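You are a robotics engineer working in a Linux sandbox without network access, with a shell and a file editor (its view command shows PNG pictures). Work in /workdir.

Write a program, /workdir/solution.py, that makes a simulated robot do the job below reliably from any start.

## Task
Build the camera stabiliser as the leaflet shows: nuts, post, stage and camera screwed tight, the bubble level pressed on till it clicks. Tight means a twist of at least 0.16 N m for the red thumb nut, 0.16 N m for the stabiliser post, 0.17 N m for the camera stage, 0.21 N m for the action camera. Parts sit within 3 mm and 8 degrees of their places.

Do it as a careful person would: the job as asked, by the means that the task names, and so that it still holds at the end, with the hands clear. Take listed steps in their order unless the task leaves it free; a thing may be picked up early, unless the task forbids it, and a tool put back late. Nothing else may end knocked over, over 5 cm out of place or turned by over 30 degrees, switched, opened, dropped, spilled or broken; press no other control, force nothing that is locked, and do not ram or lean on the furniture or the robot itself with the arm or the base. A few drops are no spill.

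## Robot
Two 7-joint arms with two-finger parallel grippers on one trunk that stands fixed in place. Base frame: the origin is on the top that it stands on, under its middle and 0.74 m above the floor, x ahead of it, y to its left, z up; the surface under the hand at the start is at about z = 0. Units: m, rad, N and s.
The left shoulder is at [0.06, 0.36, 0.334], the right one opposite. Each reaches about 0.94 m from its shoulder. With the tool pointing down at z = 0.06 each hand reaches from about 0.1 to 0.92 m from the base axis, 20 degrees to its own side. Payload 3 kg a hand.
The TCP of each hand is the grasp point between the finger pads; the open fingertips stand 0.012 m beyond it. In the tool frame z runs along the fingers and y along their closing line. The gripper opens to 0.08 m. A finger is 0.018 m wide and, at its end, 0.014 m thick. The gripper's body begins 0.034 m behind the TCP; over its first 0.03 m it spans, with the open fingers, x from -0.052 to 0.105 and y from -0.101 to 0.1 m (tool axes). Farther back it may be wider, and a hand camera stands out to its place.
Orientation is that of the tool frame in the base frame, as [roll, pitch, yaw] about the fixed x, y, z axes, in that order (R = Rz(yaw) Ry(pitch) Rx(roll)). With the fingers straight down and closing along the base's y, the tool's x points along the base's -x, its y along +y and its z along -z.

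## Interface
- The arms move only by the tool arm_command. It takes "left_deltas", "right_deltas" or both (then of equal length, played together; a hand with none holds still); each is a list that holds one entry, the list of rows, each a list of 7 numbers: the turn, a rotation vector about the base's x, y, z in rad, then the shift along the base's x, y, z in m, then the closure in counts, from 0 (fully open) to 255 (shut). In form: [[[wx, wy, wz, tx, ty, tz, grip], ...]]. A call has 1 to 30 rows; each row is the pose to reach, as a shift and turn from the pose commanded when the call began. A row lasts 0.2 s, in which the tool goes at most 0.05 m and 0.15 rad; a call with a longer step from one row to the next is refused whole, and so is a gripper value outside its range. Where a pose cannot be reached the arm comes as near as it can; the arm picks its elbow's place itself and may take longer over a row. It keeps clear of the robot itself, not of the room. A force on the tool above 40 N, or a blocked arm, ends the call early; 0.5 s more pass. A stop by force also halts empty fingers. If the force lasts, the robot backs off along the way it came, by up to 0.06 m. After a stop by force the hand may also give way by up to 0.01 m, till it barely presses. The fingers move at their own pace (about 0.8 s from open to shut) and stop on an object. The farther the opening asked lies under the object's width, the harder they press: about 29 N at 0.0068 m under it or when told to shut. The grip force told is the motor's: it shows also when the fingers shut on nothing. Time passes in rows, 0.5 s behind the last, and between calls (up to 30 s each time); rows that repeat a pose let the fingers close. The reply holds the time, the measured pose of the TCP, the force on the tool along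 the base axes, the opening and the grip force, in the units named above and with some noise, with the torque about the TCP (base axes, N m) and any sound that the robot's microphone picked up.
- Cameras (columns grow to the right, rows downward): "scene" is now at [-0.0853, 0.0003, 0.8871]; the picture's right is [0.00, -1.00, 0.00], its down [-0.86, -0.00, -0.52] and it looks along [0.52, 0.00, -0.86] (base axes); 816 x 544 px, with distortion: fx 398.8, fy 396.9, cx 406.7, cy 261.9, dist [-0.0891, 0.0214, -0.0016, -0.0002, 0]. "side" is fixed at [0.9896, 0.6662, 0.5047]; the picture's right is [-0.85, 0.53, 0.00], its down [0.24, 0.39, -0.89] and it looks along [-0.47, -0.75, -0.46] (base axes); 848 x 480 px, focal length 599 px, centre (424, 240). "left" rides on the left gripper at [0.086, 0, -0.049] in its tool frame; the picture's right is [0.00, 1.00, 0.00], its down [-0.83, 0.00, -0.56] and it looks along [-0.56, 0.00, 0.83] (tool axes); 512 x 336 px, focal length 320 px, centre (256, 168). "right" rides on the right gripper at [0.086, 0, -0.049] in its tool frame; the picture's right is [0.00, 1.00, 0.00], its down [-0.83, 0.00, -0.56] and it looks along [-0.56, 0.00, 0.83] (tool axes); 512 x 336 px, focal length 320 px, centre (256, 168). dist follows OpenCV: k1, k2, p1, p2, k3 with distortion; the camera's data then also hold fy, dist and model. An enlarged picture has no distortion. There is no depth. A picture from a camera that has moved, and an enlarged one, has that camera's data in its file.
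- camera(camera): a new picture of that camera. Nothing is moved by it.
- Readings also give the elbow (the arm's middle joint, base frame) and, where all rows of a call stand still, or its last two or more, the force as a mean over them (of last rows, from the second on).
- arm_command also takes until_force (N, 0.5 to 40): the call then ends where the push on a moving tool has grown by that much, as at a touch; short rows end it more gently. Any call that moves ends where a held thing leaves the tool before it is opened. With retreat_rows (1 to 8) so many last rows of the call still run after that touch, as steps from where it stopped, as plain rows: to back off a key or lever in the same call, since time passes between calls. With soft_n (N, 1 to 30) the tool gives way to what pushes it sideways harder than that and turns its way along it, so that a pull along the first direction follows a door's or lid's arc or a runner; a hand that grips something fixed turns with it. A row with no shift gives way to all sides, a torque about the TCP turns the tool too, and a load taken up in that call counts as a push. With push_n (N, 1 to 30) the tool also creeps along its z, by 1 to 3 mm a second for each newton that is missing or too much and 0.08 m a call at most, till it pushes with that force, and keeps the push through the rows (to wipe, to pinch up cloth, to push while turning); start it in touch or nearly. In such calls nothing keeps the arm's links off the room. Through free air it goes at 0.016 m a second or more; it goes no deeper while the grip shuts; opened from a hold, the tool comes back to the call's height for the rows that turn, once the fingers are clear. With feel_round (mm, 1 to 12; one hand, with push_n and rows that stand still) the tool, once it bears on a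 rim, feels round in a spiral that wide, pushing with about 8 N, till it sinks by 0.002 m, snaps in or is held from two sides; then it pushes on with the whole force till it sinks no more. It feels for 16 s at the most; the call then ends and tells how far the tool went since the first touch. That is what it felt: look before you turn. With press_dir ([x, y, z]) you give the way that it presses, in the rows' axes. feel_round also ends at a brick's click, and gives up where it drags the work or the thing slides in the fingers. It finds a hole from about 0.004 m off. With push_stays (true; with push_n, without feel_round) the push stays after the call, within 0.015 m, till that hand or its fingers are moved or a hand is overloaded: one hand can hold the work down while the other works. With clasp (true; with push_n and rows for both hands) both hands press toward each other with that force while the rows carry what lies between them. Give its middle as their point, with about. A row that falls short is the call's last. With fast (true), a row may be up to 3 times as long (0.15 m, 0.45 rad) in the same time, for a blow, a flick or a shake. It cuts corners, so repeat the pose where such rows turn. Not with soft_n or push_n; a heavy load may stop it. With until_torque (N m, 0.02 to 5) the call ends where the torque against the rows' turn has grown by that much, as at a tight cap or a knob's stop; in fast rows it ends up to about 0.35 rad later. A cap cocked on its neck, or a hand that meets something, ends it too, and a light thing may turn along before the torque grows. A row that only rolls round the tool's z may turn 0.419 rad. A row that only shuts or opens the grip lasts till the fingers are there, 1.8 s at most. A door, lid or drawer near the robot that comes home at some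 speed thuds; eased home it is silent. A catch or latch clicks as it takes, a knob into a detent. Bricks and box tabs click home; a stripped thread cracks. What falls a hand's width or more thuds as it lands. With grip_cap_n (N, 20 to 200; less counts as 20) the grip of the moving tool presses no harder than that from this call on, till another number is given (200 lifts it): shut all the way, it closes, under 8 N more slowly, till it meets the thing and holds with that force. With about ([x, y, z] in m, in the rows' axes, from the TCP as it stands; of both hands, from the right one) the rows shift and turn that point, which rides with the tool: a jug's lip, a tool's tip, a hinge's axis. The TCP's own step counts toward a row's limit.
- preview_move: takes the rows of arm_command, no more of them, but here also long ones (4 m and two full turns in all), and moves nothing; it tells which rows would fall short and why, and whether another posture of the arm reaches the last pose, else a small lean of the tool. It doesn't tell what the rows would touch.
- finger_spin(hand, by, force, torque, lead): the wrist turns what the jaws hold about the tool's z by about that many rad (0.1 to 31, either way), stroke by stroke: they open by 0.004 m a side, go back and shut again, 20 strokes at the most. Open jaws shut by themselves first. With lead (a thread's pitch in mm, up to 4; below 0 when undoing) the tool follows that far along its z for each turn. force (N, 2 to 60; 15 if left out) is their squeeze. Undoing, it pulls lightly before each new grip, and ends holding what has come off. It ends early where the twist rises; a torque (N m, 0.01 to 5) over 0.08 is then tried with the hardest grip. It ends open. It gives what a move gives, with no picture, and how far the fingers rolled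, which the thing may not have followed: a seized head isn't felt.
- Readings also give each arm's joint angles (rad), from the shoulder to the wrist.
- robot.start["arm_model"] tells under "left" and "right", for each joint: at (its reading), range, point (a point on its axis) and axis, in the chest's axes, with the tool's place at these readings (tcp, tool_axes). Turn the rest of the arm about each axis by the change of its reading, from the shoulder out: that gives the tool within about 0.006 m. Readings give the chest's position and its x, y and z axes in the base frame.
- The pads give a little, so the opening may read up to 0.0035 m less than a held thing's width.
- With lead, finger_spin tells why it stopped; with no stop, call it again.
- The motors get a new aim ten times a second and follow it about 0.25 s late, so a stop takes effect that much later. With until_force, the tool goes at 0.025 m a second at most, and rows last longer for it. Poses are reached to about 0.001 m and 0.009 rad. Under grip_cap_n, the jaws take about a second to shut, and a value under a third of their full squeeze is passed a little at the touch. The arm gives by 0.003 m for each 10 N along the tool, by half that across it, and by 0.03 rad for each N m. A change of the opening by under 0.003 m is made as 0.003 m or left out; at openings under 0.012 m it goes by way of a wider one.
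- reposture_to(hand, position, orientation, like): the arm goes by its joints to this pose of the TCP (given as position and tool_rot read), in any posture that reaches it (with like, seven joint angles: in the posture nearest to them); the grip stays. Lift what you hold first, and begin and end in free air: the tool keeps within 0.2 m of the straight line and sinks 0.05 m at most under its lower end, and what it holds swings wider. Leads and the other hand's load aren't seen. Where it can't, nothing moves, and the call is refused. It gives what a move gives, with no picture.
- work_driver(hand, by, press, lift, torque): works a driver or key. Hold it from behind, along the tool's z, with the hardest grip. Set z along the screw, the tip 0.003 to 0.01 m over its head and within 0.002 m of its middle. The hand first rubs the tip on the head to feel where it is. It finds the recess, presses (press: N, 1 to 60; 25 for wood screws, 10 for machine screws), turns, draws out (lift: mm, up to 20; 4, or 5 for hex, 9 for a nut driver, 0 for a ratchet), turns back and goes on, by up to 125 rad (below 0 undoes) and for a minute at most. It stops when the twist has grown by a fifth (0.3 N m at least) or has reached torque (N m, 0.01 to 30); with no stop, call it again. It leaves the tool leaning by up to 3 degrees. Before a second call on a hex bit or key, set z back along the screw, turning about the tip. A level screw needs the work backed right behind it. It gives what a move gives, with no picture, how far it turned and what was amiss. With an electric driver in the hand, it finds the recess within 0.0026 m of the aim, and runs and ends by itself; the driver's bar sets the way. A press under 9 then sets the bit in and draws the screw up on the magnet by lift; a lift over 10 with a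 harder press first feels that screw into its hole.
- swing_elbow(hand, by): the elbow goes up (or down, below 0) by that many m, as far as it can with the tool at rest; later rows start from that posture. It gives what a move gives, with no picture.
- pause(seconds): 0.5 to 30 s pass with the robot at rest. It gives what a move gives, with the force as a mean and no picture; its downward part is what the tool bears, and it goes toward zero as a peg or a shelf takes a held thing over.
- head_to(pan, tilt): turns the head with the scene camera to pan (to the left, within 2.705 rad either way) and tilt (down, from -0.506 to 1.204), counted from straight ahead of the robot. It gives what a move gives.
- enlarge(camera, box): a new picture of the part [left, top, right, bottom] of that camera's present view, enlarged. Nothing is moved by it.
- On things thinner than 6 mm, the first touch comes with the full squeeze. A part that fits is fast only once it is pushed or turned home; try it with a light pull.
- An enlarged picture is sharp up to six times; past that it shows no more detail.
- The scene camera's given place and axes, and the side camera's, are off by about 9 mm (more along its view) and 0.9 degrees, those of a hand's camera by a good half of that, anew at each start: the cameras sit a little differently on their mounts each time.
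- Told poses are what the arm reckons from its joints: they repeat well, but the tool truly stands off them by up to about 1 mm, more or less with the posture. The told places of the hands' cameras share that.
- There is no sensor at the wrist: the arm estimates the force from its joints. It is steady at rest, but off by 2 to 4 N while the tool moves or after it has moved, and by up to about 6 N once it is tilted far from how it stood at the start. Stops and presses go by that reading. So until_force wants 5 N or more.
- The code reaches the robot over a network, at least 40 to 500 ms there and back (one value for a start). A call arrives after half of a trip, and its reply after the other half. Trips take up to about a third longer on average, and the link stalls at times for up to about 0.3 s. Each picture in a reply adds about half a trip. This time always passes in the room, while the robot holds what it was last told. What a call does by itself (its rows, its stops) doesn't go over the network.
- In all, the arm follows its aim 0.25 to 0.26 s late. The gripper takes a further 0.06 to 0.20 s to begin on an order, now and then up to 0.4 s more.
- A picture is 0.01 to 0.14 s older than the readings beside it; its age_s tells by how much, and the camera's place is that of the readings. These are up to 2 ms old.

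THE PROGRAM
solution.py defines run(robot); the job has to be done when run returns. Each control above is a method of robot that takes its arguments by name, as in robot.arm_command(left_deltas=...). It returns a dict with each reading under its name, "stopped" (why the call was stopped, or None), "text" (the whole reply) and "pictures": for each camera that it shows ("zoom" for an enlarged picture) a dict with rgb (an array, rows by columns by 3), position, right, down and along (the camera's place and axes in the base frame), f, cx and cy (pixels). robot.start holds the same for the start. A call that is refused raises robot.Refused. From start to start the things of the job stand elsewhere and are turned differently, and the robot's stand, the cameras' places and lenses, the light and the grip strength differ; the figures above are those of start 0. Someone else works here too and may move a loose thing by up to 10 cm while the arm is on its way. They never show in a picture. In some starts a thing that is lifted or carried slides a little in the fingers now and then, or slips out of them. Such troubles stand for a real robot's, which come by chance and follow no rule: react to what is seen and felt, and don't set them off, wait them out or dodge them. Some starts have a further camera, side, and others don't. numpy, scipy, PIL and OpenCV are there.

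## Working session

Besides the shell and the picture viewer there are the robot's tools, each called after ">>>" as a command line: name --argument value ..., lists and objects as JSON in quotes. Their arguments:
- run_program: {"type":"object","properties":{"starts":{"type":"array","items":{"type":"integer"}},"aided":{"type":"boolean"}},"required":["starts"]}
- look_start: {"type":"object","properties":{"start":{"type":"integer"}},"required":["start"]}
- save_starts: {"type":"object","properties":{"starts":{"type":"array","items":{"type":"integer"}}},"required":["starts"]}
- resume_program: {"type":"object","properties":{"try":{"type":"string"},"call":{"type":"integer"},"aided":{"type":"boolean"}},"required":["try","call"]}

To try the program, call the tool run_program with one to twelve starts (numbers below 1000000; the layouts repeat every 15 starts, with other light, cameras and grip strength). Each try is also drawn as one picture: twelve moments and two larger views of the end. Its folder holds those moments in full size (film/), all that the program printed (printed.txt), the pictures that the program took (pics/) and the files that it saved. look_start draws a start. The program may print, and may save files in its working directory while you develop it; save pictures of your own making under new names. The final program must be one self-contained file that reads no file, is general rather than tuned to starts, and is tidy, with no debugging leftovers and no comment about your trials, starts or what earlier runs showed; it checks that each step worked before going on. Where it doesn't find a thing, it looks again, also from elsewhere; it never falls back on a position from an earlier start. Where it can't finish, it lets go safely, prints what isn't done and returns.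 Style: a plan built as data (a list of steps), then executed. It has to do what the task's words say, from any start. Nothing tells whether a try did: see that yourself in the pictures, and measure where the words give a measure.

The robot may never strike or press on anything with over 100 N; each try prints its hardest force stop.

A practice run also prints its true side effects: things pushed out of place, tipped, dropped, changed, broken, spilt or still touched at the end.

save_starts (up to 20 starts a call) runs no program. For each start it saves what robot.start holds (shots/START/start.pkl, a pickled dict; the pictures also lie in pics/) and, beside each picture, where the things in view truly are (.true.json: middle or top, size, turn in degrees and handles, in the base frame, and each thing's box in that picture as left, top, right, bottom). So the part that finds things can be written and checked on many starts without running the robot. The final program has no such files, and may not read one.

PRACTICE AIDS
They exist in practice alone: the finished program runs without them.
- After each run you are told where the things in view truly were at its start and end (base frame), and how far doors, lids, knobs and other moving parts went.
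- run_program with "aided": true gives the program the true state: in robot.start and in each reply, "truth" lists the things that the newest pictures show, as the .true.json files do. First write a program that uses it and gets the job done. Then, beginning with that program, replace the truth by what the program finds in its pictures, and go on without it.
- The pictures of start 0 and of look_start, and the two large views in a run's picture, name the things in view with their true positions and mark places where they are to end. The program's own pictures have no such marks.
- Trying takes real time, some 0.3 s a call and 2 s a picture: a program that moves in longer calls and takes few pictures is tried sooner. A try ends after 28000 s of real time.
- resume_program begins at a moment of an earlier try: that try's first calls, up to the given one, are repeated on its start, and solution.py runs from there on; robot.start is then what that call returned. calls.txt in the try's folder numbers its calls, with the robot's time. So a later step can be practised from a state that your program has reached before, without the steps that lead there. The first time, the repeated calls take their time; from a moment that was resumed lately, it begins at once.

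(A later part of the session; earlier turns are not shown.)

```bash
cd /workdir; cat src/a_geometry.py src/b_parts.py
```

```text
"""Builds the camera stabiliser from the loose parts on the bench.

The head camera finds the parts, the hand cameras measure them against edge models, and every
move is first played through on a model of the arm and the bench. PLAN lists the steps.
Lengths are in metres, except in the drawings of the parts, which are in millimetres.
"""
from collections import Counter
from contextlib import contextmanager, suppress
from copy import copy
from dataclasses import dataclass
from functools import cached_property, lru_cache
from itertools import islice, product, takewhile

import cv2
import numpy as np
from scipy.spatial.transform import Rotation

MM = 0.001
DEG = np.pi / 180
X, Y, Z = np.eye(3)


class Failed(Exception):
    """A step did not work."""


class OutOfReach(Failed):
    """An arm has no free way to where it should go."""


# ---------------------------------------------------------------------------- geometry

def norm(v):
    return np.sqrt((v * v).sum(-1))


def unit(v):
    return v / np.maximum(norm(v), 1e-12)[..., None]


def turn(vector):
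    return cv2.Rodrigues(np.asarray(vector, float))[0]


def turn_vector(R):
    return Rotation.from_matrix(R).as_rotvec()


def angle_between(a, b):
    return np.arccos(np.clip(a @ b, -1, 1))


def wrapped(angle, period=2 * np.pi):
    return (angle + period / 2) % period - period / 2


def swing(a, b):
    """The shortest turn that takes direction a to direction b, as a vector."""
    axis = np.cross(a, b)
    return angle_between(a, b) * (unit(axis) if norm(axis) > 1e-9 else X)


class Pose:
    def __init__(self, p=(0, 0, 0), R=np.eye(3)):
        self.p, self.R = np.array(p, float), np.array(R, float)

    def __call__(self, points):
        return np.asarray(points) @ self.R.T + self.p

    def __matmul__(self, other):
        return Pose(self(other.p), self.R @ other.R)

    def local(self, points):
        return (points - self.p) @ self.R

    def inverse(self):
        return Pose(-self.p @ self.R, self.R.T)

    def shifted(self, by):
        return Pose(self.p + by, self.R)

    def turned(self, vector, about=None):
        about = self.p if about is None else about
        R = turn(vector)
        return Pose(about + R @ (self.p - about), R @ self.R)

    @property
    def axis(self):
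        return self.R[:, 2]

    @property
    def yaw(self):
        return np.arctan2(self.R[1, 0], self.R[0, 0])

    @property
    def tilt(self):
        return angle_between(self.axis, Z)


def upright(p, yaw=0.0):
    return Pose(p, turn(Z * yaw))


class Solid:
    """A prism along z with rounded corners, and perhaps a bore and chamfers."""

    def __init__(self, colour, half, z, corner=0.3, bore=0, chamfer=0, at=(0, 0, 0), R=np.eye(3),
                 rims=(True, True), keep_off=0):
        self.colour, self.rims, self.keep_off = colour, rims, keep_off * MM
        self.half = np.array([*half, (z[1] - z[0]) / 2]) * MM
        self.corner, self.bore, self.chamfer = corner * MM, bore * MM, chamfer * MM
        self.pose = Pose(np.array(at) * MM, R) @ Pose(Z * (z[0] + z[1]) / 2 * MM)
        self.radius = np.hypot(norm(self.half[:2] - self.corner) + self.corner, self.half[2])

    def distance(self, points):
        Q = np.abs(self.pose.local(points))
        u, v = Q[..., 0] - self.half[0] + self.corner, Q[..., 1] - self.half[1] + self.corner
        side = np.hypot(np.maximum(u, 0), np.maximum(v, 0)) + np.minimum(np.maximum(u, v), 0) - self.corner
        if self.bore:
            side = np.maximum(side, self.bore - np.hypot(Q[..., 0], Q[..., 1]))
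        end = Q[..., 2] - self.half[2]
        plain = np.hypot(np.maximum(side, 0), np.maximum(end, 0)) + np.minimum(np.maximum(side, end), 0)
        return np.maximum(plain, (side + end + self.chamfer) * 0.707)

    def blocks(self, points, eye):
        """Which points this solid hides from the eye."""
        start = self.pose.local(points)
        ray = self.pose.local(eye) - start + 1e-12
        a, b = (-self.half - start) / ray, (self.half - start) / ray
        near, far = np.maximum(np.minimum(a, b).max(1), 0), np.minimum(np.maximum(a, b).min(1), 1)
        hit = far > near
        if hit.any():
            t = near[hit, None] + (far - near)[hit, None] * np.linspace(0.02, 0.98, 12)
            samples = points[hit, None] + t[..., None] * (eye - points[hit])[:, None]
            hit[hit] = (self.distance(samples) < -0.1 * MM).any(1)
        return hit

    def ring(self, core, radius, z, step):
        """Points and tangents round a rectangle grown by a radius."""
        angles = np.concatenate([(k + np.linspace(0, 1, 16)) * np.pi / 2 for k in range(5)])
        signs = np.repeat([(1, 1), (-1, 1), (-1, -1), (1, -1), (1, 1)], 16, axis=0)
        line = (signs * core + radius * np.c_[np.cos(angles), np.sin(angles)])[:65]
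        along = np.r_[0, np.cumsum(norm(np.diff(line, axis=0)))]
        count = max(8, int(along[-1] / step))
        t = (np.arange(count) + 0.5) / count * along[-1]
        here, ahead = (np.c_[np.interp(s, along, line[:, 0]), np.interp(s, along, line[:, 1]), z + 0 * t]
                       for s in (t - 1e-5, t + 1e-5))
        return here, unit(ahead - here)

    def creases(self, step):
        core, c = self.half[:2] - self.corner, self.chamfer
        for sign, shown in zip((-1, 1), self.rims):
            for inset, drop in {(c, 0), (0, c)} if shown else ():
                z = sign * (self.half[2] - drop)
                yield self.ring(core, self.corner - inset, z, step)
                if self.bore:
                    yield self.ring(np.zeros(2), self.bore + inset, z, step)

    def grazed(self, eye, axis, length, step):
        """The lines along one axis where sight from the eye grazes the rounded corners."""
        i, j = (axis + 1) % 3, (axis + 2) % 3
        count = max(2, int(2 * length / step))
        core = self.half - self.corner
        for a, b in product((1, -1), repeat=2):
            centre = np.array([a * core[i], b * core[j]])
            away = eye[[i, j]] - centre
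            for sign in (1, -1):
                angle = np.arctan2(away[1], away[0]) + sign * np.arccos(min(1, self.corner / norm(away)))
                out = np.array([np.cos(angle), np.sin(angle)])
                if min(out * (a, b)) >= 0:
                    points = np.zeros((count, 3))
                    points[:, axis] = ((np.arange(count) + 0.5) / count * 2 - 1) * length
                    points[:, [i, j]] = centre + self.corner * out
                    yield points, np.tile(np.eye(3)[axis], (count, 1))

    def silhouettes(self, eye, step):
        return self.grazed(eye, 2, self.half[2] - self.chamfer, step)

    @lru_cache(maxsize=None)
    def fixed_lines(self, step):
        return list(self.creases(step))

    def lines(self, eye, step):
        """Points and tangents of all edges that may show from the eye."""
        found = [*self.fixed_lines(step), *self.silhouettes(self.pose.local(eye), step)]
        return [(self.pose(points), tangents @ self.pose.R.T) for points, tangents in found]

    @lru_cache(maxsize=None)
    def skin(self, step):
        """Points spread over the surface, and their normals."""
        axes = [np.linspace(-h, h, int(2 * h / step) + 3) for h in self.half]
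        points = np.array(list(product(*axes)))
        points = self.pose(points[(np.abs(points) > self.half - 1e-9).any(1)] * 1.01)
        for _ in range(3):
            depth = self.distance(points)
            normals = unit(np.column_stack([self.distance(points + 1e-6 * e) - depth for e in np.eye(3)]))
            points = points - depth[:, None] * normals
        return points, normals


class Pillow(Solid):
    """A box that is rounded on all its edges."""

    def distance(self, points):
        Q = np.abs(self.pose.local(points)) - self.half + self.corner
        return norm(np.maximum(Q, 0)) + np.minimum(Q.max(-1), 0) - self.corner

    def creases(self, step):
        return ()

    def silhouettes(self, eye, step):
        return [line for k in range(3) for line in self.grazed(eye, k, self.half[k] - self.corner, step)]


def tube(colour, radius, z, **details):
    return Solid(colour, (radius, radius), z, corner=radius, **details)


# ---------------------------------------------------------------------------- the things

@dataclass(eq=False)
class Grip:
    """Where a part can be pinched, in its own frame. Round parts need no closing axis."""
    at: tuple
    width: float
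    axis: np.ndarray = None
    tilt: tuple = (0, 1)      # tilts of the tool against the part's axis at which it can be mounted
    floor: float = 1.2        # how far over the part's base the fingertips stay


@dataclass(eq=False)
class Kind:
    """A sort of thing. It is spotted by the colour of its first solid."""
    name: str
    solids: list
    rests: tuple = (Z,)       # its directions that can point up where it lies
    grips: tuple = ()
    count: int = 1
    round: bool = True
    reversible: bool = False
    ready: tuple = (Z,)       # those rests from which it can be taken and mounted
    steady: float = 30        # degrees from which it falls back onto its base
    droop: float = 0          # degrees by which its weight tips it on its pin

    def __post_init__(self):
        self.hull = np.vstack([s.skin(max(s.radius / 4, 3 * MM))[0] for s in self.solids])
        self.centre = (self.hull.min(0) + self.hull.max(0)) / 2
        self.radius = norm(self.hull - self.centre).max()
        self.height = self.hull[:, 2].max()


def washer(name, colour, radius, height, bore, chamfer, count, rests=(Z,)):
    return Kind(name, [tube(colour, radius, (0, height), bore=bore, chamfer=chamfer)], rests,
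                [Grip((0, 0, height / 2), 2 * radius)], count, reversible=True, ready=(Z, -Z))


TOP, BOTTOM, NEITHER = (False, True), (True, False), (False, False)
FACING_FRONT = turn(X * 90 * DEG)

LARGE = washer("large counterweight", "steel", 23, 10, 4.6, 1, 4, (Z, X))
SMALL = washer("small counterweight", "brass", 18, 9, 4.6, 1, 2, (Z, X))
RING = washer("bearing ring", "brass", 15, 8, 7.5, 0.5, 1, (Z, X))
COLLAR = washer("top collar", "steel", 13, 11, 7.5, 0.5, 1, (Z, X))
NUT = Kind("red thumb nut", [
    tube("red", 14, (4, 14), bore=4.25, chamfer=0.6),
    tube("red", 9, (0, 4.6), bore=4.25, chamfer=0.5, rims=BOTTOM),
], (Z, X, -Z), [Grip((0, 0, 9), 28, floor=3.5)], count=2)
LEVEL = Kind("bubble level", [
    tube("dark", 11, (0, 14), chamfer=1),
    tube("green", 9, (13, 14.3), rims=TOP),
], (Z, X, -Z), [Grip((0, 0, 7), 22, floor=3)])
STAGE = Kind("camera stage", [
    tube("dark", 24, (12, 22), chamfer=1),
    tube("dark", 13.75, (0, 12.5), rims=BOTTOM),
    tube("steel", 20, (21, 22.3), rims=TOP),
    tube("steel", 3.1, (22, 28), chamfer=0.8),
], (Z, X, unit(X - 0.85 * Z), unit(X + 0.85 * Z), unit(0.3 * X - Z)), [Grip((0, 0, 17), 48)], steady=25)
POST = Kind("stabiliser post", [
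    tube("dark", 10.25, (13.5, 109.5), rims=NEITHER),
    tube("steel", 11, (0, 14)),
    tube("steel", 11, (109, 116), chamfer=0.5),
    tube("steel", 7, (115, 155.5), chamfer=1.75, rims=TOP),
    tube("steel", 3.9, (154, 165), chamfer=1, rims=TOP),
], (Z, X), [Grip((0, 0, 146), 14), Grip((0, 0, 85), 20.5, tilt=None)], steady=3)
CAMERA = Kind("action camera", [
    Pillow("orange", (30, 17), (0, 44), corner=5.25),
    tube("steel", 3.9, (43, 50.5), chamfer=0.6, rims=TOP),
    Solid("dark", (24, 15), (0, 1.4), at=(0, 17.4, 22), R=FACING_FRONT, rims=BOTTOM),
    tube("dark", 12.3, (0, 7), at=(12.1, -17, 25.6), R=FACING_FRONT),
    Solid("dark", (9, 7), (-1, 0.2), at=(-15, -17, 26.8), R=FACING_FRONT, rims=TOP),
    tube("dark", 3.3, (-0.2, 1), rims=BOTTOM),
    tube("red", 4, (43, 45), at=(-20, 0, 0), rims=TOP, keep_off=4),
], (Z, *(unit(Y + slope * X) for slope in (0.25, 0.5, 0.8)), -Y, X, -X, -Z),
    [Grip((0, 0, 30), 60, X), Grip((-14, 0, 24), 34.5, Y, None), Grip((16, 0, 22), 44, Z, None)],
    round=False, steady=11)
HANDLE = Kind("gimbal handle", [
    tube("blue", 16, (0, 20), bore=7.5, chamfer=0.6),
    Solid("steel", (4, 20.5), (8, 16), at=(0, -35.5, 0)),
    tube("steel", 4.25, (-3, 16.5), at=(0, -56, 0), rims=TOP),
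    tube("dark", 12.25, (-60, -2), chamfer=3.25, at=(0, -56, 0)),
], (Z, X, -X, unit(Y - Z)), [Grip((0, 0, 13), 32), Grip((0, -56, -25), 24.5, Y, (55, 96)),
                             Grip((0, -33, 12), 9.5, Z, None)], round=False, ready=(X, -X), steady=15, droop=3.5)
STUD_SPACING = 72
FOOT = Kind("stabiliser foot", [
    Solid("dark", (100, 29), (2.4, 11.1), corner=12.5),
    Solid("dark", (85, 20), (0, 4), corner=6, rims=NEITHER),
    tube("steel", 3.9, (11, 23.5), chamfer=1.2, rims=TOP),
    *[solid for x in (-STUD_SPACING, STUD_SPACING) for solid in (
        tube("dark", 3.7, (11, 36), at=(x, 0, 0), rims=NEITHER),
        tube("steel", 3.9, (35, 53.8), chamfer=1.2, at=(x, 0, 0), rims=TOP))],
], round=False)
PEG = Kind("wooden peg", [tube("wood", 14, (0, 62)), tube("wood", 7, (61, 78), chamfer=1, rims=TOP)])
PIN = Kind("pin that the post stood on", [tube("steel", 4, (0, 12))])
MAT = Kind("mat", [
    Solid("mat", (345, 155), (10, 12), rims=TOP),
    Solid("wood", (350, 160), (0, 11)),
], round=False)
LEAFLET = Kind("leaflet", [
    Solid("paper", (210, 152), (-3, 0), at=(0, 76, 133), R=turn(X * 60 * DEG), rims=TOP),
], round=False)
FINGER = Kind("finger", [
    Solid("dark", (9.7, 8), (-8, 12.7), at=(0, 7.5, 0)),
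    Solid("dark", (11, 13), (-34, -8), at=(0, 12.5, 0)),
], round=False)
PARTS = (POST, CAMERA, HANDLE, STAGE, LARGE, SMALL, NUT, RING, COLLAR, LEVEL)
MAT_HEIGHT = 12 * MM


class Thing:
    def __init__(self, kind, pose, score=0.0):
        self.kind, self.pose, self.score = kind, pose, score

    @property
    def centre(self):
        return self.pose(self.kind.centre)

    @property
    def hull(self):
        return self.pose(self.kind.hull)

    @property
    def top(self):
        return self.pose.p[2] + (self.kind.hull @ self.pose.R[2]).max()

    def moved(self, motion):
        return Thing(self.kind, motion @ self.pose, self.score)

    def distance(self, points):
        points = self.pose.local(points)
        return np.min([s.distance(points) - s.keep_off for s in self.kind.solids], axis=0)

    def blocks(self, points, eye):
        middle = points.mean(0)
        sight, off = eye - middle, self.centre - middle
        miss = norm(off - sight * np.clip(off @ sight / (sight @ sight), 0, 1))
        if miss > self.kind.radius + norm(points - middle).max():
            return np.zeros(len(points), bool)
        points, eye = self.pose.local(points), self.pose.local(eye)
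        return np.any([s.blocks(points, eye) for s in self.kind.solids], axis=0)

    def outline(self, eye, step):
        """Points and tangents of the edges that the thing itself leaves in sight."""
        lines = [line for s in self.kind.solids for line in s.lines(self.pose.local(eye), step)]
        points, tangents = self.pose(np.vstack([p for p, _ in lines])), np.vstack([t for _, t in lines])
        seen = ~self.blocks(points, eye)
        return points[seen], tangents[seen] @ self.pose.R.T

    def face(self, eye):
        """Points on the surface that is turned to the eye, and the index of their colour."""
        points, colours = [], []
        for solid in self.kind.solids:
            skin, normals = solid.skin(max(self.kind.radius / 6, 3 * MM))
            facing = (normals * unit(self.pose.local(eye) - skin)).sum(1) > 0.3
            points.append(self.pose(skin[facing] - normals[facing] * 0.05 * MM))
            colours += [list(COLOURS).index(solid.colour)] * facing.sum()
        points = np.vstack(points)
        seen = ~self.blocks(points, eye)
        return points[seen], np.array(colours, int)[seen]


def hidden(points, eye, things):
    return np.any([np.zeros(len(points), bool)] + [t.blocks(points, eye) for t in things if len(points)], axis=0)
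```

```bash
cd /workdir; cat src/d_arm.py
```

```text
# ---------------------------------------------------------------------------- the robot

FULL_GAP, FINGERTIP, PALM = 0.08, 0.012, 0.034
HAND_CAMERA = (0.086, 0, -0.049)
DOWN = np.diag([-1.0, 1.0, -1.0])
ROW_SHIFT, ROW_TURN, ROW_ROLL, MOST_ROWS = 0.045, 0.14, 0.41, 30
REST_POSTURE = [-0.35, -0.52, -0.32, 2.48, -0.17, 1.15, 0.03]
SAFE_HEIGHT = 0.38


@lru_cache(maxsize=None)
def hand_spheres(gap_mm):
    """Spheres that fill the hand: rows of x, y, z and radius in the tool's frame."""
    rows = []
    for side, z in product((1, -1), (10, 4, -2, -8, -15, -22, -29)):
        thickness = 14 + 0.28 * (10 - z)
        rows += [(x, side * (gap_mm / 2 + y), z, 2) for x in (-7, 7) for y in (2, thickness - 2)]
        rows += [(0, side * (gap_mm + thickness) / 2, min(z, 5), 7)]
    rows += [(x, y, -47, 13) for x in (-9, 9) for y in np.linspace(-89, 89, 16)]
    rows += [(0, y, z, 30) for z in (-66, -84) for y in np.linspace(-73, 73, 9)]
    rows += [(-38, y, z, 16) for y in (-8, 8) for z in (-63, -74)] + [(-49, y, -48, 4) for y in (-16, 0, 16)]
    rows += [(94, 0, -62, 25), (74, 0, -75, 15), (55, 0, -86, 15), (36, 0, -93, 15)]
    rows += [(0, y, -132, 32) for y in (-60, 60)] + [(0, 0, z, 50) for z in range(-130, -290, -30)]
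    return np.array(rows) * MM


def placed(spheres, poses):
    return np.vstack([np.c_[pose(spheres[:, :3]), spheres[:, 3]] for pose in poses])


def hand_at(pose, gap):
    return placed(hand_spheres(round(gap / MM)), [pose])


def distance_between(spheres, points):
    return (norm(spheres[:, None, :3] - points) - spheres[:, 3:]).min()


def lean_and_roll(a, b):
    """The turn from a to b, split into a swing of the z axis and a roll about it."""
    lean = swing(a.axis, b.axis)
    return lean, turn_vector(b.R @ (turn(lean) @ a.R).T) @ b.axis


def line(a, b, shift=ROW_SHIFT, angle=ROW_TURN, winding=0):
    """Evenly spaced poses after a, up to b, with so many more whole rolls on the way."""
    lean, roll = lean_and_roll(a, b)
    roll += winding * 2 * np.pi
    count = int(max(norm(b.p - a.p) / shift, np.hypot(norm(lean), roll) / angle)) + 1
    return [Pose(a.p + (b.p - a.p) * s, turn(lean * s) @ turn(a.axis * roll * s) @ a.R)
            for s in np.arange(1, count + 1) / count]


def raised(pose, height):
    return pose.shifted(Z * max(0.0, height - pose.p[2]))


class Chain:
    """The kinematics of an arm."""

    def __init__(self, model, chest):
        self.zero, self.range = np.array(model["at"]), np.array(model["range"])
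        self.points, self.axes = chest(model["point"]), unit(np.array(model["axis"])) @ chest.R.T
        self.tool = chest @ Pose(model["tcp"], Rotation.from_matrix(np.transpose(model["tool_axes"])).as_matrix())

    def forward(self, q):
        """The tool's pose, and a point on each joint's axis with its direction."""
        link, points, axes = Pose(), [], []
        for point, axis, angle in zip(self.points, self.axes, q - self.zero):
            points.append(link(point))
            axes.append(link.R @ axis)
            R = turn(axis * angle)
            link = link @ Pose(point - R @ point, R)
        return link @ self.tool, np.array(points), np.array(axes)

    def follow(self, q, poses):
        """The last posture and the spheres that the arm sweeps; no posture if out of reach."""
        swept = []
        for pose in poses:
            before = q
            for _ in range(2):
                tool, points, axes = self.forward(q)
                J = np.vstack([np.cross(axes, tool.p - points).T, axes.T])
                miss = np.r_[pose.p - tool.p, cv2.Rodrigues(pose.R @ tool.R.T)[0].ravel()]
                q = q + J.T @ np.linalg.solve(J @ J.T + 1e-6 * np.eye(6), miss)
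            at_limit = (q < self.range[:, 0] + 0.08) & (q < before) | (q > self.range[:, 1] - 0.08) & (q > before)
            if at_limit.any() or q[3] < min(0.7, before[3]) or np.abs(q - before).max() > 0.4:
                return None, None
            forearm, inward = np.linspace(points[3], points[5], 6), -axes[5] * np.sign(points[1, 1])
            swept += [np.linspace(points[1], points[3], 5), forearm + 0.075 * inward, forearm - 0.015 * inward,
                      points[6:]]
        return q, np.insert(np.vstack(swept), 3, 0.06, axis=1)


class Course:
    """A motion that is played through on the models. It is false once it has met an obstacle."""

    def __init__(self, arm, gap=None):
        self.arm, self.pose, self.q, self.load = arm, arm.pose, arm.q, arm.load
        self.gap, self.rows, self.in_reach = gap or arm.gap, [], True
        self.own_base, self.other_arm = arm.middle_line()[:6], arm.other.middle_line()

    def __bool__(self):
        return self.q is not None

    def but(self, **changes):
        course = copy(self)
        vars(course).update(changes)
        return course

    def is_clear(self, poses, margin, close_to=()):
        spheres = hand_spheres(round(self.gap / MM))
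        if self.load and not close_to:
            hull = self.load.hull[::len(self.load.kind.hull) // 80 + 1]
            spheres = np.vstack([spheres, np.insert(hull, 3, MM, axis=1)])
        return self.arm.bench.is_clear(placed(spheres, poses), margin, close_to)

    def straight(self, goal, margin=CLOSE, close_to=(), winding=0):
        if not (self and self.is_clear([goal], margin, close_to)
                and self.is_clear(line(self.pose, goal, 0.01, 0.08, winding), margin, close_to)):
            return self.but(q=None)
        rows = line(self.pose, goal, winding=winding)
        q, links = self.arm.chain.follow(self.q, rows)
        if q is None:
            return self.but(q=None, in_reach=False)
        hand = placed(hand_spheres(80)[::3], rows)
        if not (self.arm.bench.is_clear(links, margin) and distance_between(hand, self.own_base) > 0.11
                and distance_between(np.vstack([hand, links]), self.other_arm) > 0.135):
            return self.but(q=None)
        return self.but(pose=goal, q=q, rows=[*self.rows, *rows, goal])

    def travel(self, goal, margin=WIDE):
        """Up, across and down, as low as the things on the way allow."""
        if not self or not self.is_clear([goal], CLOSE):
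            return self.but(q=None)
        for winding in (0, -np.sign(lean_and_roll(self.pose, goal)[1])):
            lowest = min(self.pose.p[2], goal.p[2])
            for height in np.arange(lowest, max(lowest, SAFE_HEIGHT) + 0.05, 0.04):
                up, over = raised(self.pose, height), raised(goal, height)
                course = self.straight(up, HAIR) if height > self.pose.p[2] else self
                course = course.straight(over, margin, winding=winding)
                course = course.straight(goal) if height > goal.p[2] else course
                if course:
                    return course
                if not course.in_reach:
                    break
        return self.but(q=None)

    def roll_room(self, sense):
        """How far the wrist can still roll, anticlockwise (1) or clockwise (-1) seen from above."""
        rising = int(sense * self.arm.chain.forward(self.q)[2][6, 2] > 0)
        return max(0.0, abs(self.arm.chain.range[6, rising] - self.q[6]) - 0.15)


class Camera:
    def __init__(self, robot, name, bench):
        self.robot, self.name, self.bench = robot, name, bench
        picture = robot.start["pictures"][name]
        self.f, self.size = picture["f"], np.array(picture["rgb"].shape[1::-1])
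        self.centre = np.array([picture["cx"], picture["cy"]])
        self.mount, self.mat_colour = Pose(), MAT_COLOUR * 255
        self.offset = np.zeros(3)  # between the places told with its pictures and those that the arm reckons

    def snap(self, told, points):
        """An enlarged view of some points, from the camera's told pose."""
        local = (told @ self.mount).local(points)
        pixels = np.clip(self.centre + self.f * local[:, :2] / np.maximum(local[:, 2:], 0.01), 0, self.size)
        half = self.size / 2 * np.clip((np.ptp(pixels, axis=0) / self.size).max(), 1 / 6, 1)
        middle = np.clip((pixels.min(0) + pixels.max(0)) / 2, half, self.size - half)
        box = np.r_[middle - half, middle + half].round().astype(int).tolist()
        picture = self.robot.enlarge(camera=self.name, box=box)["pictures"]["zoom"]
        return View({**picture, "position": picture["position"] - self.offset}, self.mount, self.mat_colour)

    def balance(self, view):
        """Takes the mat's colour from a view that shows enough of it."""
        pixels = np.array(list(product(np.linspace(0.05, 0.95, 16), repeat=2))) * view.size
        points = view.on_plane(pixels, MAT_HEIGHT + MM)
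        bare = (self.bench.outside(points) < -0.015) & view.in_sight(points, self.bench.things)
        if bare.mean() > 0.25:
            view.mat_colour = self.mat_colour = view.colour_at(points[bare])
        return view


class Arm:
    def __init__(self, robot, side, bench):
        self.robot, self.side, self.bench, start = robot, side, bench, robot.start
        chest = Pose(start["chest position"], np.transpose(start["chest axes"]))
        self.chain = Chain(start["arm_model"][side], chest)
        self.shoulder, self.other, self.clicked = self.chain.points[1], None, False
        self.read(start)
        self.aim, self.closure = self.pose, 0.0  # what was last commanded
        self.load = None                         # the held part, in the tool's frame
        self.camera, self.calibrated = Camera(robot, side, bench), False
        told = camera_pose(start["pictures"][side])
        self.lens = Pose(HAND_CAMERA, self.pose.R.T @ told.R)
        self.camera.offset = told.p - self.pose(HAND_CAMERA)
        outward = np.sign(self.shoulder[1])
        self.berth = Pose(self.shoulder * (1, 1, 0) + (0.3, 0.26 * outward, 0.36), turn(Z * 0.6 * outward) @ DOWN)

    def read(self, reply):
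        def own(name):
            return np.array(reply[f"{self.side}_{name}"])

        self.pose = Pose(own("position"), Rotation.from_euler("xyz", own("tool_rot")).as_matrix())
        self.q, self.gap = own("joint angles"), float(own("finger_gap"))
        self.force, self.torque = own("wrist_force"), own("ft_torque")
        self.clicked |= "click" in reply["text"] or "snap" in reply["text"]

    def middle_line(self):
        """Points along the arm, from its base to its wrist."""
        corners = [self.shoulder * (1, 1, 0), *self.chain.forward(self.q)[1][1:6:2]]
        return np.vstack([np.linspace(a, b, 6) for a, b in zip(corners, corners[1:])])

    def follow(self, poses, **options):
        """Sends poses as rows. Returns why the arm was stopped, if it was."""
        for first in range(0, len(poses), MOST_ROWS):
            chunk = poses[first:first + MOST_ROWS]
            rows = [[*turn_vector(pose.R @ self.aim.R.T).tolist(), *(pose.p - self.aim.p).tolist(), self.closure]
                    for pose in chunk]
            reply = self.robot.arm_command(**{f"{self.side}_deltas": [rows]}, **options)
            self.read(reply)
            if reply["stopped"] and "until_force" in options and len(poses) > 1:
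                way = unit(chunk[-1].p - self.aim.p)
                self.aim = self.aim.shifted(way * (way @ (self.pose.p - self.aim.p)))
            else:
                self.aim = self.pose if reply["stopped"] or "push_n" in options else chunk[-1]
            if self.load and (self.gap < 0.004 or "left the tool" in str(reply["stopped"])):
                name, self.load = self.load.kind.name, None
                raise Failed(f"the {name} slipped out of the fingers")
            if reply["stopped"]:
                return reply["stopped"]
        return None

    def go(self, goal, shift=ROW_SHIFT, **options):
        return self.follow(line(self.aim, goal, shift), **options)

    def run(self, course):
        if not course:
            raise Failed("found no free way")
        if not self.load:
            self.closure = closure_for(course.gap)
        self.relax()
        if self.follow(course.rows) or norm(self.pose.p - course.pose.p) > 0.006:
            raise Failed("the arm was held up on its way")

    def relax(self):
        """In free air: takes the measured pose for the commanded one if the two have parted."""
        if norm(self.pose.p - self.aim.p) > 1.3 * MM or norm(turn_vector(self.pose.R @ self.aim.R.T)) > 0.6 * DEG:
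            self.aim = self.pose

    def settle(self, goal, tip):
        """Comes down to a pose in free air, and again till a point of the tool is well placed."""
        self.go(goal, 0.01)
        for _ in range(2):
            miss = (self.pose(tip) - goal(tip)) * (1, 1, 0)
            if norm(miss) > 0.5 * MM:
                self.aim = self.aim.shifted(0.7 * miss)
                self.follow([goal.shifted(Z * z * MM) for z in (6, 6, 3, 0)])

    def set_gap(self, gap):
        self.closure = closure_for(gap)
        self.follow([self.aim])

    def roll(self, angle, rate=ROW_ROLL, sink=0.0, about=None, **options):
        """Turns about the upright through a point, or through the tool, and sinks meanwhile."""
        about = self.aim.p if about is None else about
        if norm((about - self.aim.p)[:2]) > 0.1 * MM or angle_between(self.aim.axis, -Z) > DEG:
            rate = min(rate, ROW_TURN)
        count = int(abs(angle) / rate) + 1
        return self.follow([self.aim.turned(Z * angle * s, about).shifted(-Z * sink * s)
                            for s in np.arange(1, count + 1) / count], **options)

    def snap(self, points):
        view = self.camera.snap(self.pose @ self.lens, points)
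        view.tool = view.told @ self.lens.inverse()
        view.in_the_way = [Thing(FINGER, view.tool @ upright(Y * side * self.gap / 2, np.arccos(side)))
                           for side in (1, -1)]
        return self.camera.balance(view)

    def park(self):
        """Takes the hand out of the head camera's view and the other arm's way."""
        if norm(self.pose.p - self.berth.p) > 0.01:
            self.aim = self.pose
            inward = unit((self.shoulder - self.pose.p) * (1, 1, 0))
            beyond_reach = max(0.0, norm((self.shoulder - self.pose.p)[:2]) - 0.65)
            over = raised(self.pose, SAFE_HEIGHT - 0.1)
            self.follow(line(self.pose, over) + line(over, raised(over, SAFE_HEIGHT).shifted(inward * beyond_reach)))
            angles = Rotation.from_matrix(self.berth.R).as_euler("xyz")
            try:
                self.read(self.robot.reposture_to(hand=self.side, position=self.berth.p.tolist(),
                                                  orientation=angles.tolist(), like=REST_POSTURE))
            except self.robot.Refused:
                self.run(Course(self).travel(self.berth))
            self.aim = self.pose


def closure_for(gap):
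    return float(np.clip(255 * (1 - gap / FULL_GAP), 0, 255))
```

```bash
cd /workdir; cat src/e_grasps.py; sed -n 1,330p src/f_job.py
```

```text
# ---------------------------------------------------------------------------- taking and laying down

BACK_OFF = 0.055


@dataclass
class Grasp:
    pose: Pose
    gap: float
    width: float
    load: Thing               # the part in the tool's frame
    margin: float
    cost: float

    @property
    def before(self):
        return self.pose.shifted(-self.pose.axis * BACK_OFF)


def tool_axes(thing, grip):
    """The orientations in which the fingers can close on a grip."""
    axis = thing.pose.axis
    if grip.axis is None:
        level = unit(swing(Z, axis)) if abs(axis[2]) < 0.999 else thing.pose.R[:, 0]
        closings = [turn(axis * a * DEG) @ level for a in range(0, 360, 15)]
    else:
        closings = [sign * thing.pose.R @ grip.axis for sign in (1, -1)]
    for y in closings:
        if abs(y[2]) < 0.6:
            down = unit(y * y[2] - Z)
            leans = range(-50, 51, 10) if abs(y[2]) < 0.1 or grip.axis is not None else [0]
            for z in [turn(y * a * DEG) @ down for a in leans] + [-axis] * bool(abs(y @ axis) < 0.01 and axis[2] > 0.5):
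                yield np.column_stack([np.cross(y, z), y, z])


def grasps(bench, thing, to_mount, aside=0.0):
    """The free ways to take a thing, the best first; `to_mount` keeps those it can be mounted with.

    Where the fingers have no room at its middle, it is taken a little aside.
    """
    found = []
    for grip in thing.kind.grips:
        for R in tool_axes(thing, grip):
            tilt = angle_between(R[:, 2], -thing.pose.axis) / DEG
            camera_above = R[:, 0] @ thing.pose.axis > -0.1
            if to_mount and not (grip.tilt and grip.tilt[0] <= tilt <= grip.tilt[1] and camera_above):
                continue
            for shallow, play in product((0, 3, 5, 7, 8.5, 9.5, 10.5), (14, 8)):
                if tilt < 1 and grip.at[2] + shallow < FINGERTIP / MM + grip.floor:
                    continue
                pose = Pose(thing.pose(np.array(grip.at) * MM) - R[:, 2] * shallow * MM + R[:, 0] * aside, R)
                gap = min(FULL_GAP, (grip.width + play) * MM)
                if not bench.is_clear(hand_at(pose, gap), CLOSE, [thing]):
                    continue
                swept = np.vstack([hand_at(pose.shifted(-R[:, 2] * d), gap) for d in np.linspace(0, BACK_OFF, 7)])
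                margin = next((m for m in (WIDE, 0.01, CLOSE) if bench.is_clear(swept, m, [thing])), None)
                if margin:
                    cost = (0.5 * angle_between(R[:, 2], -Z) + abs(R[2, 1]) + 0.03 * shallow + 0.03 * (14 - play)
                            + 50 * (WIDE - margin) + 40 * bench.intrusion(swept))
                    load = thing.moved(pose.inverse())
                    found.append(Grasp(pose, gap, grip.width * MM, load, margin, cost))
                    break
    if not (found or to_mount or aside):
        found = grasps(bench, thing, False, 4 * MM) + grasps(bench, thing, False, -4 * MM)
    return sorted(found, key=lambda g: g.cost)


def landings(load, R, gap):
    """Ways to lay a held part down over the origin: (cost, tool pose), the best first.

    Rests from which the part can be mounted are cheap. It may be let go a little tilted or high.
    """
    kind, found = load.kind, []
    spins = [turn(Z * a * DEG) for a in range(0, 360, 15 if kind.round else 360)]
    for up in {tuple((spin @ rest).round(6)) for rest in (*kind.ready, *kind.rests) for spin in spins}:
        full = swing(R @ load.pose.R @ up, Z)
        to_go = min(angle_between(np.array(up), ready) for ready in kind.ready)
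        for left in np.linspace(0, kind.steady * DEG, 5 if to_go < DEG else 1) if norm(full) < 2 else ():
            tool = Pose(R=turn(full * max(0.0, 1 - left / max(norm(full), 1e-6))) @ R)
            part, hand = load.moved(tool), hand_at(tool, gap)
            lowest = part.hull[:, 2].min()
            drop = max(0.0, lowest - (hand[:, 2] - hand[:, 3]).min() + 2 * MM)
            if drop < 6 * MM and left <= norm(full):
                cost = 3 * to_go + 2 * left + 250 * drop + 0.1 * norm(full) + 0.5 * angle_between(tool.axis, -Z)
                found.append((cost, tool.shifted(-np.r_[part.centre[:2], lowest - drop])))
    return sorted(found, key=lambda f: f[0])


def free_spots(bench, kind, shoulder):
    """Bare places on the mat, well apart, the roomiest first. An arm should not pass the work to get there."""
    x, y = MAT.solids[1].half[:2] - kind.radius - 0.015
    spots = bench.mat.pose(grid((-x, x, 0.015), (-y, y, 0.015), MAT_HEIGHT))
    room = np.min([t.distance(spots + Z * min(t.top - 0.02, 0.09)) - (0.07 if t.top > 0.08 else 0)
                   for t in bench.apart_from(bench.mat)], axis=0) - kind.radius
    ways, work = (spots - shoulder)[:, :2], (bench.foot.centre - shoulder)[:2]
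    passing = norm(work - ways * np.minimum(ways @ work / norm(ways) ** 2, 1)[:, None])
    cost = 0.15 * np.abs(norm(ways) - 0.5) - np.minimum(room, 0.05) - np.minimum(passing, 0.18)
    chosen = []
    for spot in spots[np.argsort(cost)]:
        if len(chosen) < 12 and all(norm(spot - other) > 0.05 for other in chosen):
            chosen.append(spot)
    return chosen

# ---------------------------------------------------------------------------- the job

THREAD_PITCH = 1.25 * MM
HOVER = 0.045
TOLERANCE = 2.5 * MM
TOUCH, PULL, PRESS = 8, 6, 30 # N
BEARS = 0.09                  # N m that no freely running thread takes
NUDGE = 0.05                  # rad


def around(point, radius):
    return point + radius * np.vstack([np.eye(3), -np.eye(3)])


class Eyes:
    """Finds things and keeps the model of the bench up to date."""

    def __init__(self, robot, bench, arms):
        self.robot, self.bench, self.arms = robot, bench, arms
        self.head, self.head_pose = Camera(robot, "scene", bench), None
        self.dismissed = []

    def from_head(self, centre, width):
        return self.head.snap(self.head_pose, centre + np.outer((-0.5, 0.5), Y * width))

    def halves(self):
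        return [self.from_head(self.bench.mat.pose.p * (0.93, 1, 0) + Y * y, 0.74) for y in (-0.21, 0.21)]

    def first_survey(self):
        """Finds the mat, the foot and the leaflet, and tunes the head camera on the mat's edges."""
        bench = self.bench
        for arm in self.arms:
            arm.park()
        self.robot.head_to(pan=0, tilt=1.0)
        self.head_pose = camera_pose(self.robot.camera(camera="scene")["pictures"]["scene"])
        wide = self.from_head(X * 0.42, 1.3)
        wide.mat_colour = self.head.mat_colour = wide.colour_at(grid((0.4, 0.6, 0.02), (-0.2, 0.2, 0.02), 0))
        ahead = grid((0.3, 0.7, 0.01), (-0.55, 0.55, 0.01), 0)
        bench.mat = bench.candidates(wide, MAT, wide.middle_of("mat", ahead), [])[0]
        halves = self.halves()
        sheet = Thing(Kind("sheet", MAT.solids[:1]), bench.mat.pose)
        self.head.mount = fit([sheet], [v.only("mat") for v in halves], (40, 25, 15, 8, 4, 3),
                              (30, 30, 0, 0, 0, 5), mount=True)
        bench.mat.pose = sheet.pose
        for view in (wide, *halves):
            view.pose = view.told @ self.head.mount
        between_arms = grid((0.1, 0.3, 0.005), (-0.27, 0.27, 0.005), 0.14)
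        bench.fixtures = bench.candidates(wide, LEAFLET, wide.middle_of("paper", between_arms), [])[:1]
        self.find_foot(wide, halves)
        for thing in bench.recognise(halves, {PEG: 1, **{k: k.count for k in PARTS}}, bench.in_area, bench.things):
            (bench.fixtures if thing.kind is PEG else bench.loose).append(thing)

    def find_foot(self, wide, halves):
        bench = self.bench
        found = bench.recognise([wide], {FOOT: 1}, bench.in_area, [bench.mat, *bench.fixtures])
        if not found:
            raise Failed("the foot is not to be seen")
        fit(found, halves, (3, 2, 2), (10, 10, 0, 0, 0, 2))
        pose = upright(found[0].pose.p, np.pi / 2 + wrapped(found[0].pose.yaw - np.pi / 2, np.pi))
        bench.built = bench.built or [Thing(FOOT, pose)]
        bench.move_work(pose)

    def lacking(self):
        there = [t.kind for t in (*self.bench.built, *self.bench.loose)]
        return {kind: kind.count - there.count(kind) for kind in PARTS if kind.count > there.count(kind)}

    def unsearched(self, points):
        return self.bench.in_area(points) & np.all([norm((points - p)[..., :2]) > 0.015 for p in self.dismissed], 0)

    def forget(self, thing):
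        """Strikes a part off the list; if it was doubtful, its place is passed over from now on."""
        self.bench.loose.remove(thing)
        if thing.score < CLEAR:
            self.dismissed.append(thing.centre)

    def survey(self):
        """Looks the whole bench over again with the head camera."""
        bench = self.bench
        for arm in self.arms:
            arm.park()
        halves = self.halves()
        if self.seek_work(halves, (0,))[0] < CLEAR:
            self.find_foot(self.from_head(bench.mat.pose.p, 1.1), halves)
        bench.loose = [t for t in bench.loose if likeness([t], halves, bench.apart_from(t)) > CLEAR]
        bench.loose += bench.recognise(halves, self.lacking(), self.unsearched, bench.things)

    def search(self, kind):
        """Sweeps the bench with the hand cameras till a part of this kind turns up."""
        bench = self.bench
        for y, x in product(np.linspace(-0.42, 0.42, 7), (-0.13, 0.11)):
            place = bench.mat.pose((y, x, MAT_HEIGHT))
            arm = self.take(self.nearest_arms(place)[0])
            try:
                view = self.look(arm, around(place, 0.16), 0.32)
            except OutOfReach:
                continue
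            found = bench.recognise([view], self.lacking(), self.unsearched, bench.things)
            bench.loose += [thing for thing in found if thing.score > (PLAUSIBLE + CLEAR) / 2]
            if any(t.kind is kind for t in bench.loose):
                return

    def nearest_arms(self, point):
        return sorted(self.arms, key=lambda arm: norm(arm.shoulder - point))

    def take(self, arm):
        """Clears the field for one arm."""
        arm.other.park()
        return arm

    def look(self, arm, points, distance, thing=None, unlike=None, lean=0, margin=WIDE):
        """Brings the hand camera to where it sees the points, or a thing among them, and takes a view."""
        centre = (points.min(0) + points.max(0)) / 2
        sights = thing.hull[::7] if thing else centre + (points - centre) * 0.1 + Z * 0.02
        others = self.bench.apart_from(thing, self.bench.mat)
        options = []
        for yaw, farther, tip in product(np.arange(0, 360, 30) * DEG, (0, 0.05, 0.11, 0.18), {lean, 20, -15}):
            R = turn(Z * yaw) @ turn(-Y * tip * DEG) @ DOWN
            pose = Pose(centre - R @ arm.lens(Z * (distance + farther)), R)
            if Course(arm).is_clear([pose], margin):
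                cost = 6 * farther + 0.02 * abs(tip - lean) + 0.1 * abs(lean_and_roll(arm.pose, pose)[1])
                cost += 0.15 * abs(wrapped(yaw)) + 4 * hidden(sights, pose(arm.lens.p), others).mean()
                ray = np.insert(np.linspace(centre, pose(arm.lens.p), 8), 3, 0.01, axis=1)
                cost += 60 * self.bench.intrusion(np.vstack([hand_at(pose.shifted(-Z * 0.02), FULL_GAP), ray]))
                if unlike:
                    cost += 2 * max(0.0, 0.8 - angle_between(unlike.pose.axis, R @ arm.lens.axis))
                options.append((cost, pose))
        for _, pose in sorted(options, key=lambda o: o[0]):
            course = Course(arm, FULL_GAP).travel(pose, margin)
            if course:
                arm.run(course)
                return arm.snap(points)
        raise OutOfReach("found no place to look from")

    def calibrate(self, arm):
        """Finds how a hand camera sits on its mount, from views all round the foot."""
        bench, views = self.bench, []
        first = not any(a.calibrated for a in self.arms)
        seen_from_head, others = bench.foot.pose, bench.apart_from(bench.mat, bench.foot)
        view = self.look(arm, around(bench.foot.centre, 0.16), 0.27, bench.foot, margin=0.035)
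        foot = bench.candidates(view, FOOT, view.project(bench.foot.centre), others)[0]
        if foot.score < PLAUSIBLE:
            raise Failed("the foot is not where it was")
        views.append(view)
        outward = np.sign(arm.shoulder[1])
        for yaw, tip, distance, along in ((55, 0, 0.2, 0.06), (30, 25, 0.22, -0.07), (0, 0, 0.14, -0.07),
                                          (-10, -12, 0.15, 0.07), (-50, 20, 0.2, 0.07), (-90, 0, 0.24, 0),
                                          (-130, 10, 0.18, -0.06), (-175, 0, 0.16, 0.03)):
            for farther in (0, 0.04, 0.08, 0.13):
                R = turn(Z * yaw * DEG * outward) @ turn(-Y * tip * DEG) @ DOWN
                pose = Pose(foot.centre + Y * along - R @ arm.lens(Z * (distance + farther)), R)
                course = Course(arm, FULL_GAP).travel(pose, 0.035)
                if course and course.is_clear([pose], 0.03):
                    arm.run(course)
                    views.append(arm.snap(np.vstack([foot.hull, around(foot.centre, 0.12)])))
                    fit([foot], views[-1:], (12, 8, 4), (10, 10, 0, 0, 0, 3), others)
                    arm.camera.mount = fit([foot], views, (10, 6, 3, 2), (10, 10, 0.3, 0, 0, 2), others, mount=True)
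                    break
        arm.camera.mount = fit([foot], views, (2, 1.5, 1, 1), (3, 3, 0.3, 0, 0, 1), others, mount=True)
        if len(views) < 5 or min(likeness([foot], [v], others) for v in views) < PLAUSIBLE:
            arm.camera.mount = Pose()
            raise Failed("the views of the foot do not agree")
        arm.calibrated = True
        yaw = seen_from_head.yaw + wrapped(foot.pose.yaw - seen_from_head.yaw, np.pi)
        motion = upright(np.r_[foot.pose.p[:2], MAT_HEIGHT], yaw) @ seen_from_head.inverse()
        head_was_off = first and norm(foot.pose.p - seen_from_head.p) < 0.03
        for thing in bench.things if head_was_off else bench.built:
            thing.pose = motion @ thing.pose
        if head_was_off:
            self.head.mount = self.head_pose.inverse() @ motion @ self.head_pose @ self.head.mount

    def examine(self, arm, thing):
        """Measures a loose part from two sides, and brings its neighbours up to date."""
        bench, kind, place = self.bench, thing.kind, thing.centre
        first = self.look(arm, around(place, 0.12), 0.17 + 1.5 * kind.radius, thing)

        def near(points):
            return norm((points - place)[..., :2]) < 0.115

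        stale = [t for t in bench.loose if t is thing or norm((t.centre - place)[:2]) < 0.09 and t.kind is not POST
                 and first.in_sight(t.hull[::7], bench.apart_from(t, bench.mat)).mean() > 0.7]
        found = bench.recognise([first], Counter(t.kind for t in stale), near, bench.apart_from(*stale), stale)
        for old, new in sorted(product(stale, found), key=lambda pair: norm(pair[0].centre - pair[1].centre)):
            if old.kind is new.kind and old in stale and new in found:
                old.pose, old.score = new.pose, new.score
                stale.remove(old)
                found.remove(new)
        if thing in stale:
            self.forget(thing)
            raise Failed(f"the {kind.name} is not where it was seen")
        views = [first, self.look(arm, around(thing.centre, kind.radius + 0.025), 0.13 + 1.5 * kind.radius, thing, first)]
        others = bench.apart_from(thing)
        anchor = thing.pose(kind.solids[0].pose.p)
        guesses = [bench.candidates(view, kind, view.project(anchor), others) for view in views]
        crossing = nearest_to_rays([v.eye for v in views], [g[0].centre for g in guesses])
        guesses = [g.moved(Pose(crossing - g.centre)) for g in (*guesses[0][:3], *guesses[1][:3])] + [copy(thing)]
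        guesses += [Thing(kind, thing.pose.turned(axis * np.pi, anchor)) for axis in thing.pose.R.T]
        for guess in guesses:
            fit([guess], views, (5, 3, 2, 1.5, 1), (4, 4, 4, 8, 8, 8), others)
            guess.score = likeness([guess], views, others)
        best = max(guesses, key=lambda g: g.score)
        if min(likeness([best], [view], others) for view in views) < PLAUSIBLE:
            self.forget(thing)
            raise Failed(f"the two views of the {kind.name} do not agree")
        if kind.reversible and best.pose.axis[2] < 0:
            best.pose = best.pose.turned(best.pose.R[:, 0] * np.pi, best.centre)
        if best.pose.tilt < 3 * DEG:
            best.pose = best.pose.turned(swing(best.pose.axis, Z), best.centre)
        height = bench.height_over_ground(kind, best.pose)
        thing.pose, thing.score = best.pose.shifted(-Z * height * (abs(height) < 2.5 * MM)), best.score

    def seek_work(self, views, yaws, also_hiding=()):
        """The likeness and the foot's pose of the work's best fit, begun from these turns. The handle swings freely."""
        bench, found = self.bench, []
        rigid = [t for t in bench.built if t.kind is not HANDLE]
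        others = [*bench.apart_from(bench.mat, *rigid), *also_hiding]
        for yaw in yaws:
            work = [t.moved(Pose().turned(Z * yaw * DEG, bench.foot.pose.p)) for t in rigid]
            fit(work, views, (8, 5, 3, 2, 1) if found else (4, 3, 2, 1), (4, 4, 0, 0, 0, 2), others)
            found.append((likeness(work, views, others, enough=60) * (0.85 if found else 1), work[0].pose))
            if found[-1][0] > CLEAR:
                break
        return max(found, key=lambda f: f[0])

    def follow_work(self, view, also_hiding=()):
        """Follows the work, which stands loose on the mat and may be dragged round."""
        score, pose = self.seek_work([view], (0, 0, 4, 8, 14, *range(-4, -165, -6)), also_hiding)
        if score < PLAUSIBLE:
            raise Failed("the work is not where it was")
        self.bench.move_work(pose)

    def relate(self, part, pivot):
        """Finds with the head camera how a held part hangs over the work, turned about the upright through a pivot."""
        bench = self.bench
        view = self.from_head((part.centre + bench.foot.centre) / 2, 0.36)
        score, seen = self.seek_work([view], (0, 0), [part])
        if score < PLAUSIBLE or norm(seen.p - bench.foot.pose.p) > 6 * MM:
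            raise Failed("the work is not where it was")
        view.pose = view.pose.shifted(bench.foot.pose.p - seen.p)
        part = copy(part)
        fit([part], [view], (4, 3, 2, 1.5), (0.3, 0.7, 0.3, 0, 0, 2), bench.things, about=pivot)
        return part


def nearest_to_rays(eyes, points):
    across = [np.eye(3) - np.outer(d, d) for d in unit(np.array(points) - eyes)]
    return np.linalg.solve(sum(across) + 1e-3 * np.eye(3), sum(A @ p for A, p in zip(across, points)) + 1e-3 * points[0])


class Job:
    def __init__(self, robot, plan):
        self.robot, self.bench, self.to_do = robot, Bench(), list(plan)
        self.arms = [Arm(robot, side, self.bench) for side in ("right", "left")]
        self.arms[1].other, self.arms[0].other = self.arms
        self.eyes = Eyes(robot, self.bench, self.arms)
        self.missed = []     # the poses of grasps that did not work
        self.pending = None  # the part that is on its pin but not yet known to be home

    # ---- places

    def seat(self, step):
        return self.bench.foot.pose @ Pose(np.array(step.seat) * MM)

    def pin(self, step):
        """The built part that carries a step's pin, and the pin's tip in that part's frame."""
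        seat, tips = self.seat(step), []
        for thing in self.bench.built:
            on_axis = norm(seat.local(thing.hull)[:, :2]) < 2 * MM
            if on_axis.any():
                tips.append((np.r_[seat.p[:2], thing.hull[on_axis, 2].max()], thing))
        tip, thing = max(tips, key=lambda t: t[0][2])
        return thing, thing.pose.local(tip)

    @contextmanager
    def foreseen(self, thing):
        """The bench as it will be when a loose part has its turn."""
        bench = self.bench
        now = bench.built, bench.loose
        earlier = [step for step in takewhile(lambda step: step.kind is not thing.kind, self.to_do) if step.seat]
        bench.built = [*bench.built, *(Thing(step.kind, self.seat(step)) for step in earlier)]
        bench.loose = [thing, *(t for t in bench.loose if t is not thing and all(s.kind is not t.kind for s in earlier))]
        try:
            yield
        finally:
            bench.built, bench.loose = now

    # ---- taking and laying down

    def effort(self, arm, grasp):
        """What speaks against a grasp: its own cost, the wrist's way there, and earlier misses like it."""
        pose = grasp.pose
        misses = sum(norm(p.p - pose.p) < 0.02 and angle_between(p.axis, pose.axis) < 15 * DEG
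                     and abs(p.R[:, 1] @ pose.R[:, 1]) > 0.9 for p in self.missed)
        return grasp.cost + 0.08 * abs(lean_and_roll(arm.pose, pose)[1]) + 2 * misses

    def way_to_grasp(self, arm, thing, grasp):
        """The course to just before a grasp, and the one that goes on till the part is lifted."""
        before = Course(arm, grasp.gap).but(load=None).travel(grasp.before)
        lifted = before.straight(grasp.pose, close_to=[thing])
        return before, lifted.straight(grasp.pose.shifted(Z * BACK_OFF), HAIR, [thing]).but(load=grasp.load)

    def mounting_grasp(self, arm, thing, step, tries=24):
        """A grasp with which a part can be brought to its seat, and the course to it, if there is one."""
        for grasp in sorted(grasps(self.bench, thing, True), key=lambda g: self.effort(arm, g))[:tries]:
            course, lifted = self.way_to_grasp(arm, thing, grasp)
            with self.bench.without(thing):
                if lifted and self.way_to_seat(lifted, step):
                    return grasp, course
        return None

    def restaging_grasp(self, arm, thing, tries=200):
        """The grasp after which a part can be laid down best, the course to it and its cost, if there is one."""
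        ranked = []
        for grasp in grasps(self.bench, thing, False):
            ways = landings(grasp.load, grasp.pose.R, grasp.gap)
            if ways:
                ranked.append((ways[0][0] + self.effort(arm, grasp), grasp))
        for cost, grasp in sorted(ranked, key=lambda r: r[0])[:tries]:
            course, lifted = self.way_to_grasp(arm, thing, grasp)
            if lifted:
                return grasp, course, cost
        return None

    def work_left(self, arm, thing):
        """What it would cost to get a part that lies so ready for mounting: nothing if it is."""
        with self.foreseen(thing):
            if self.mounting_grasp(arm, thing, next(s for s in self.to_do if s.kind is thing.kind), 6):
                return 0
            return 1 + (self.restaging_grasp(arm, thing, 10) or [99])[-1]

    def grip(self, arm, thing, grasp, course):
```

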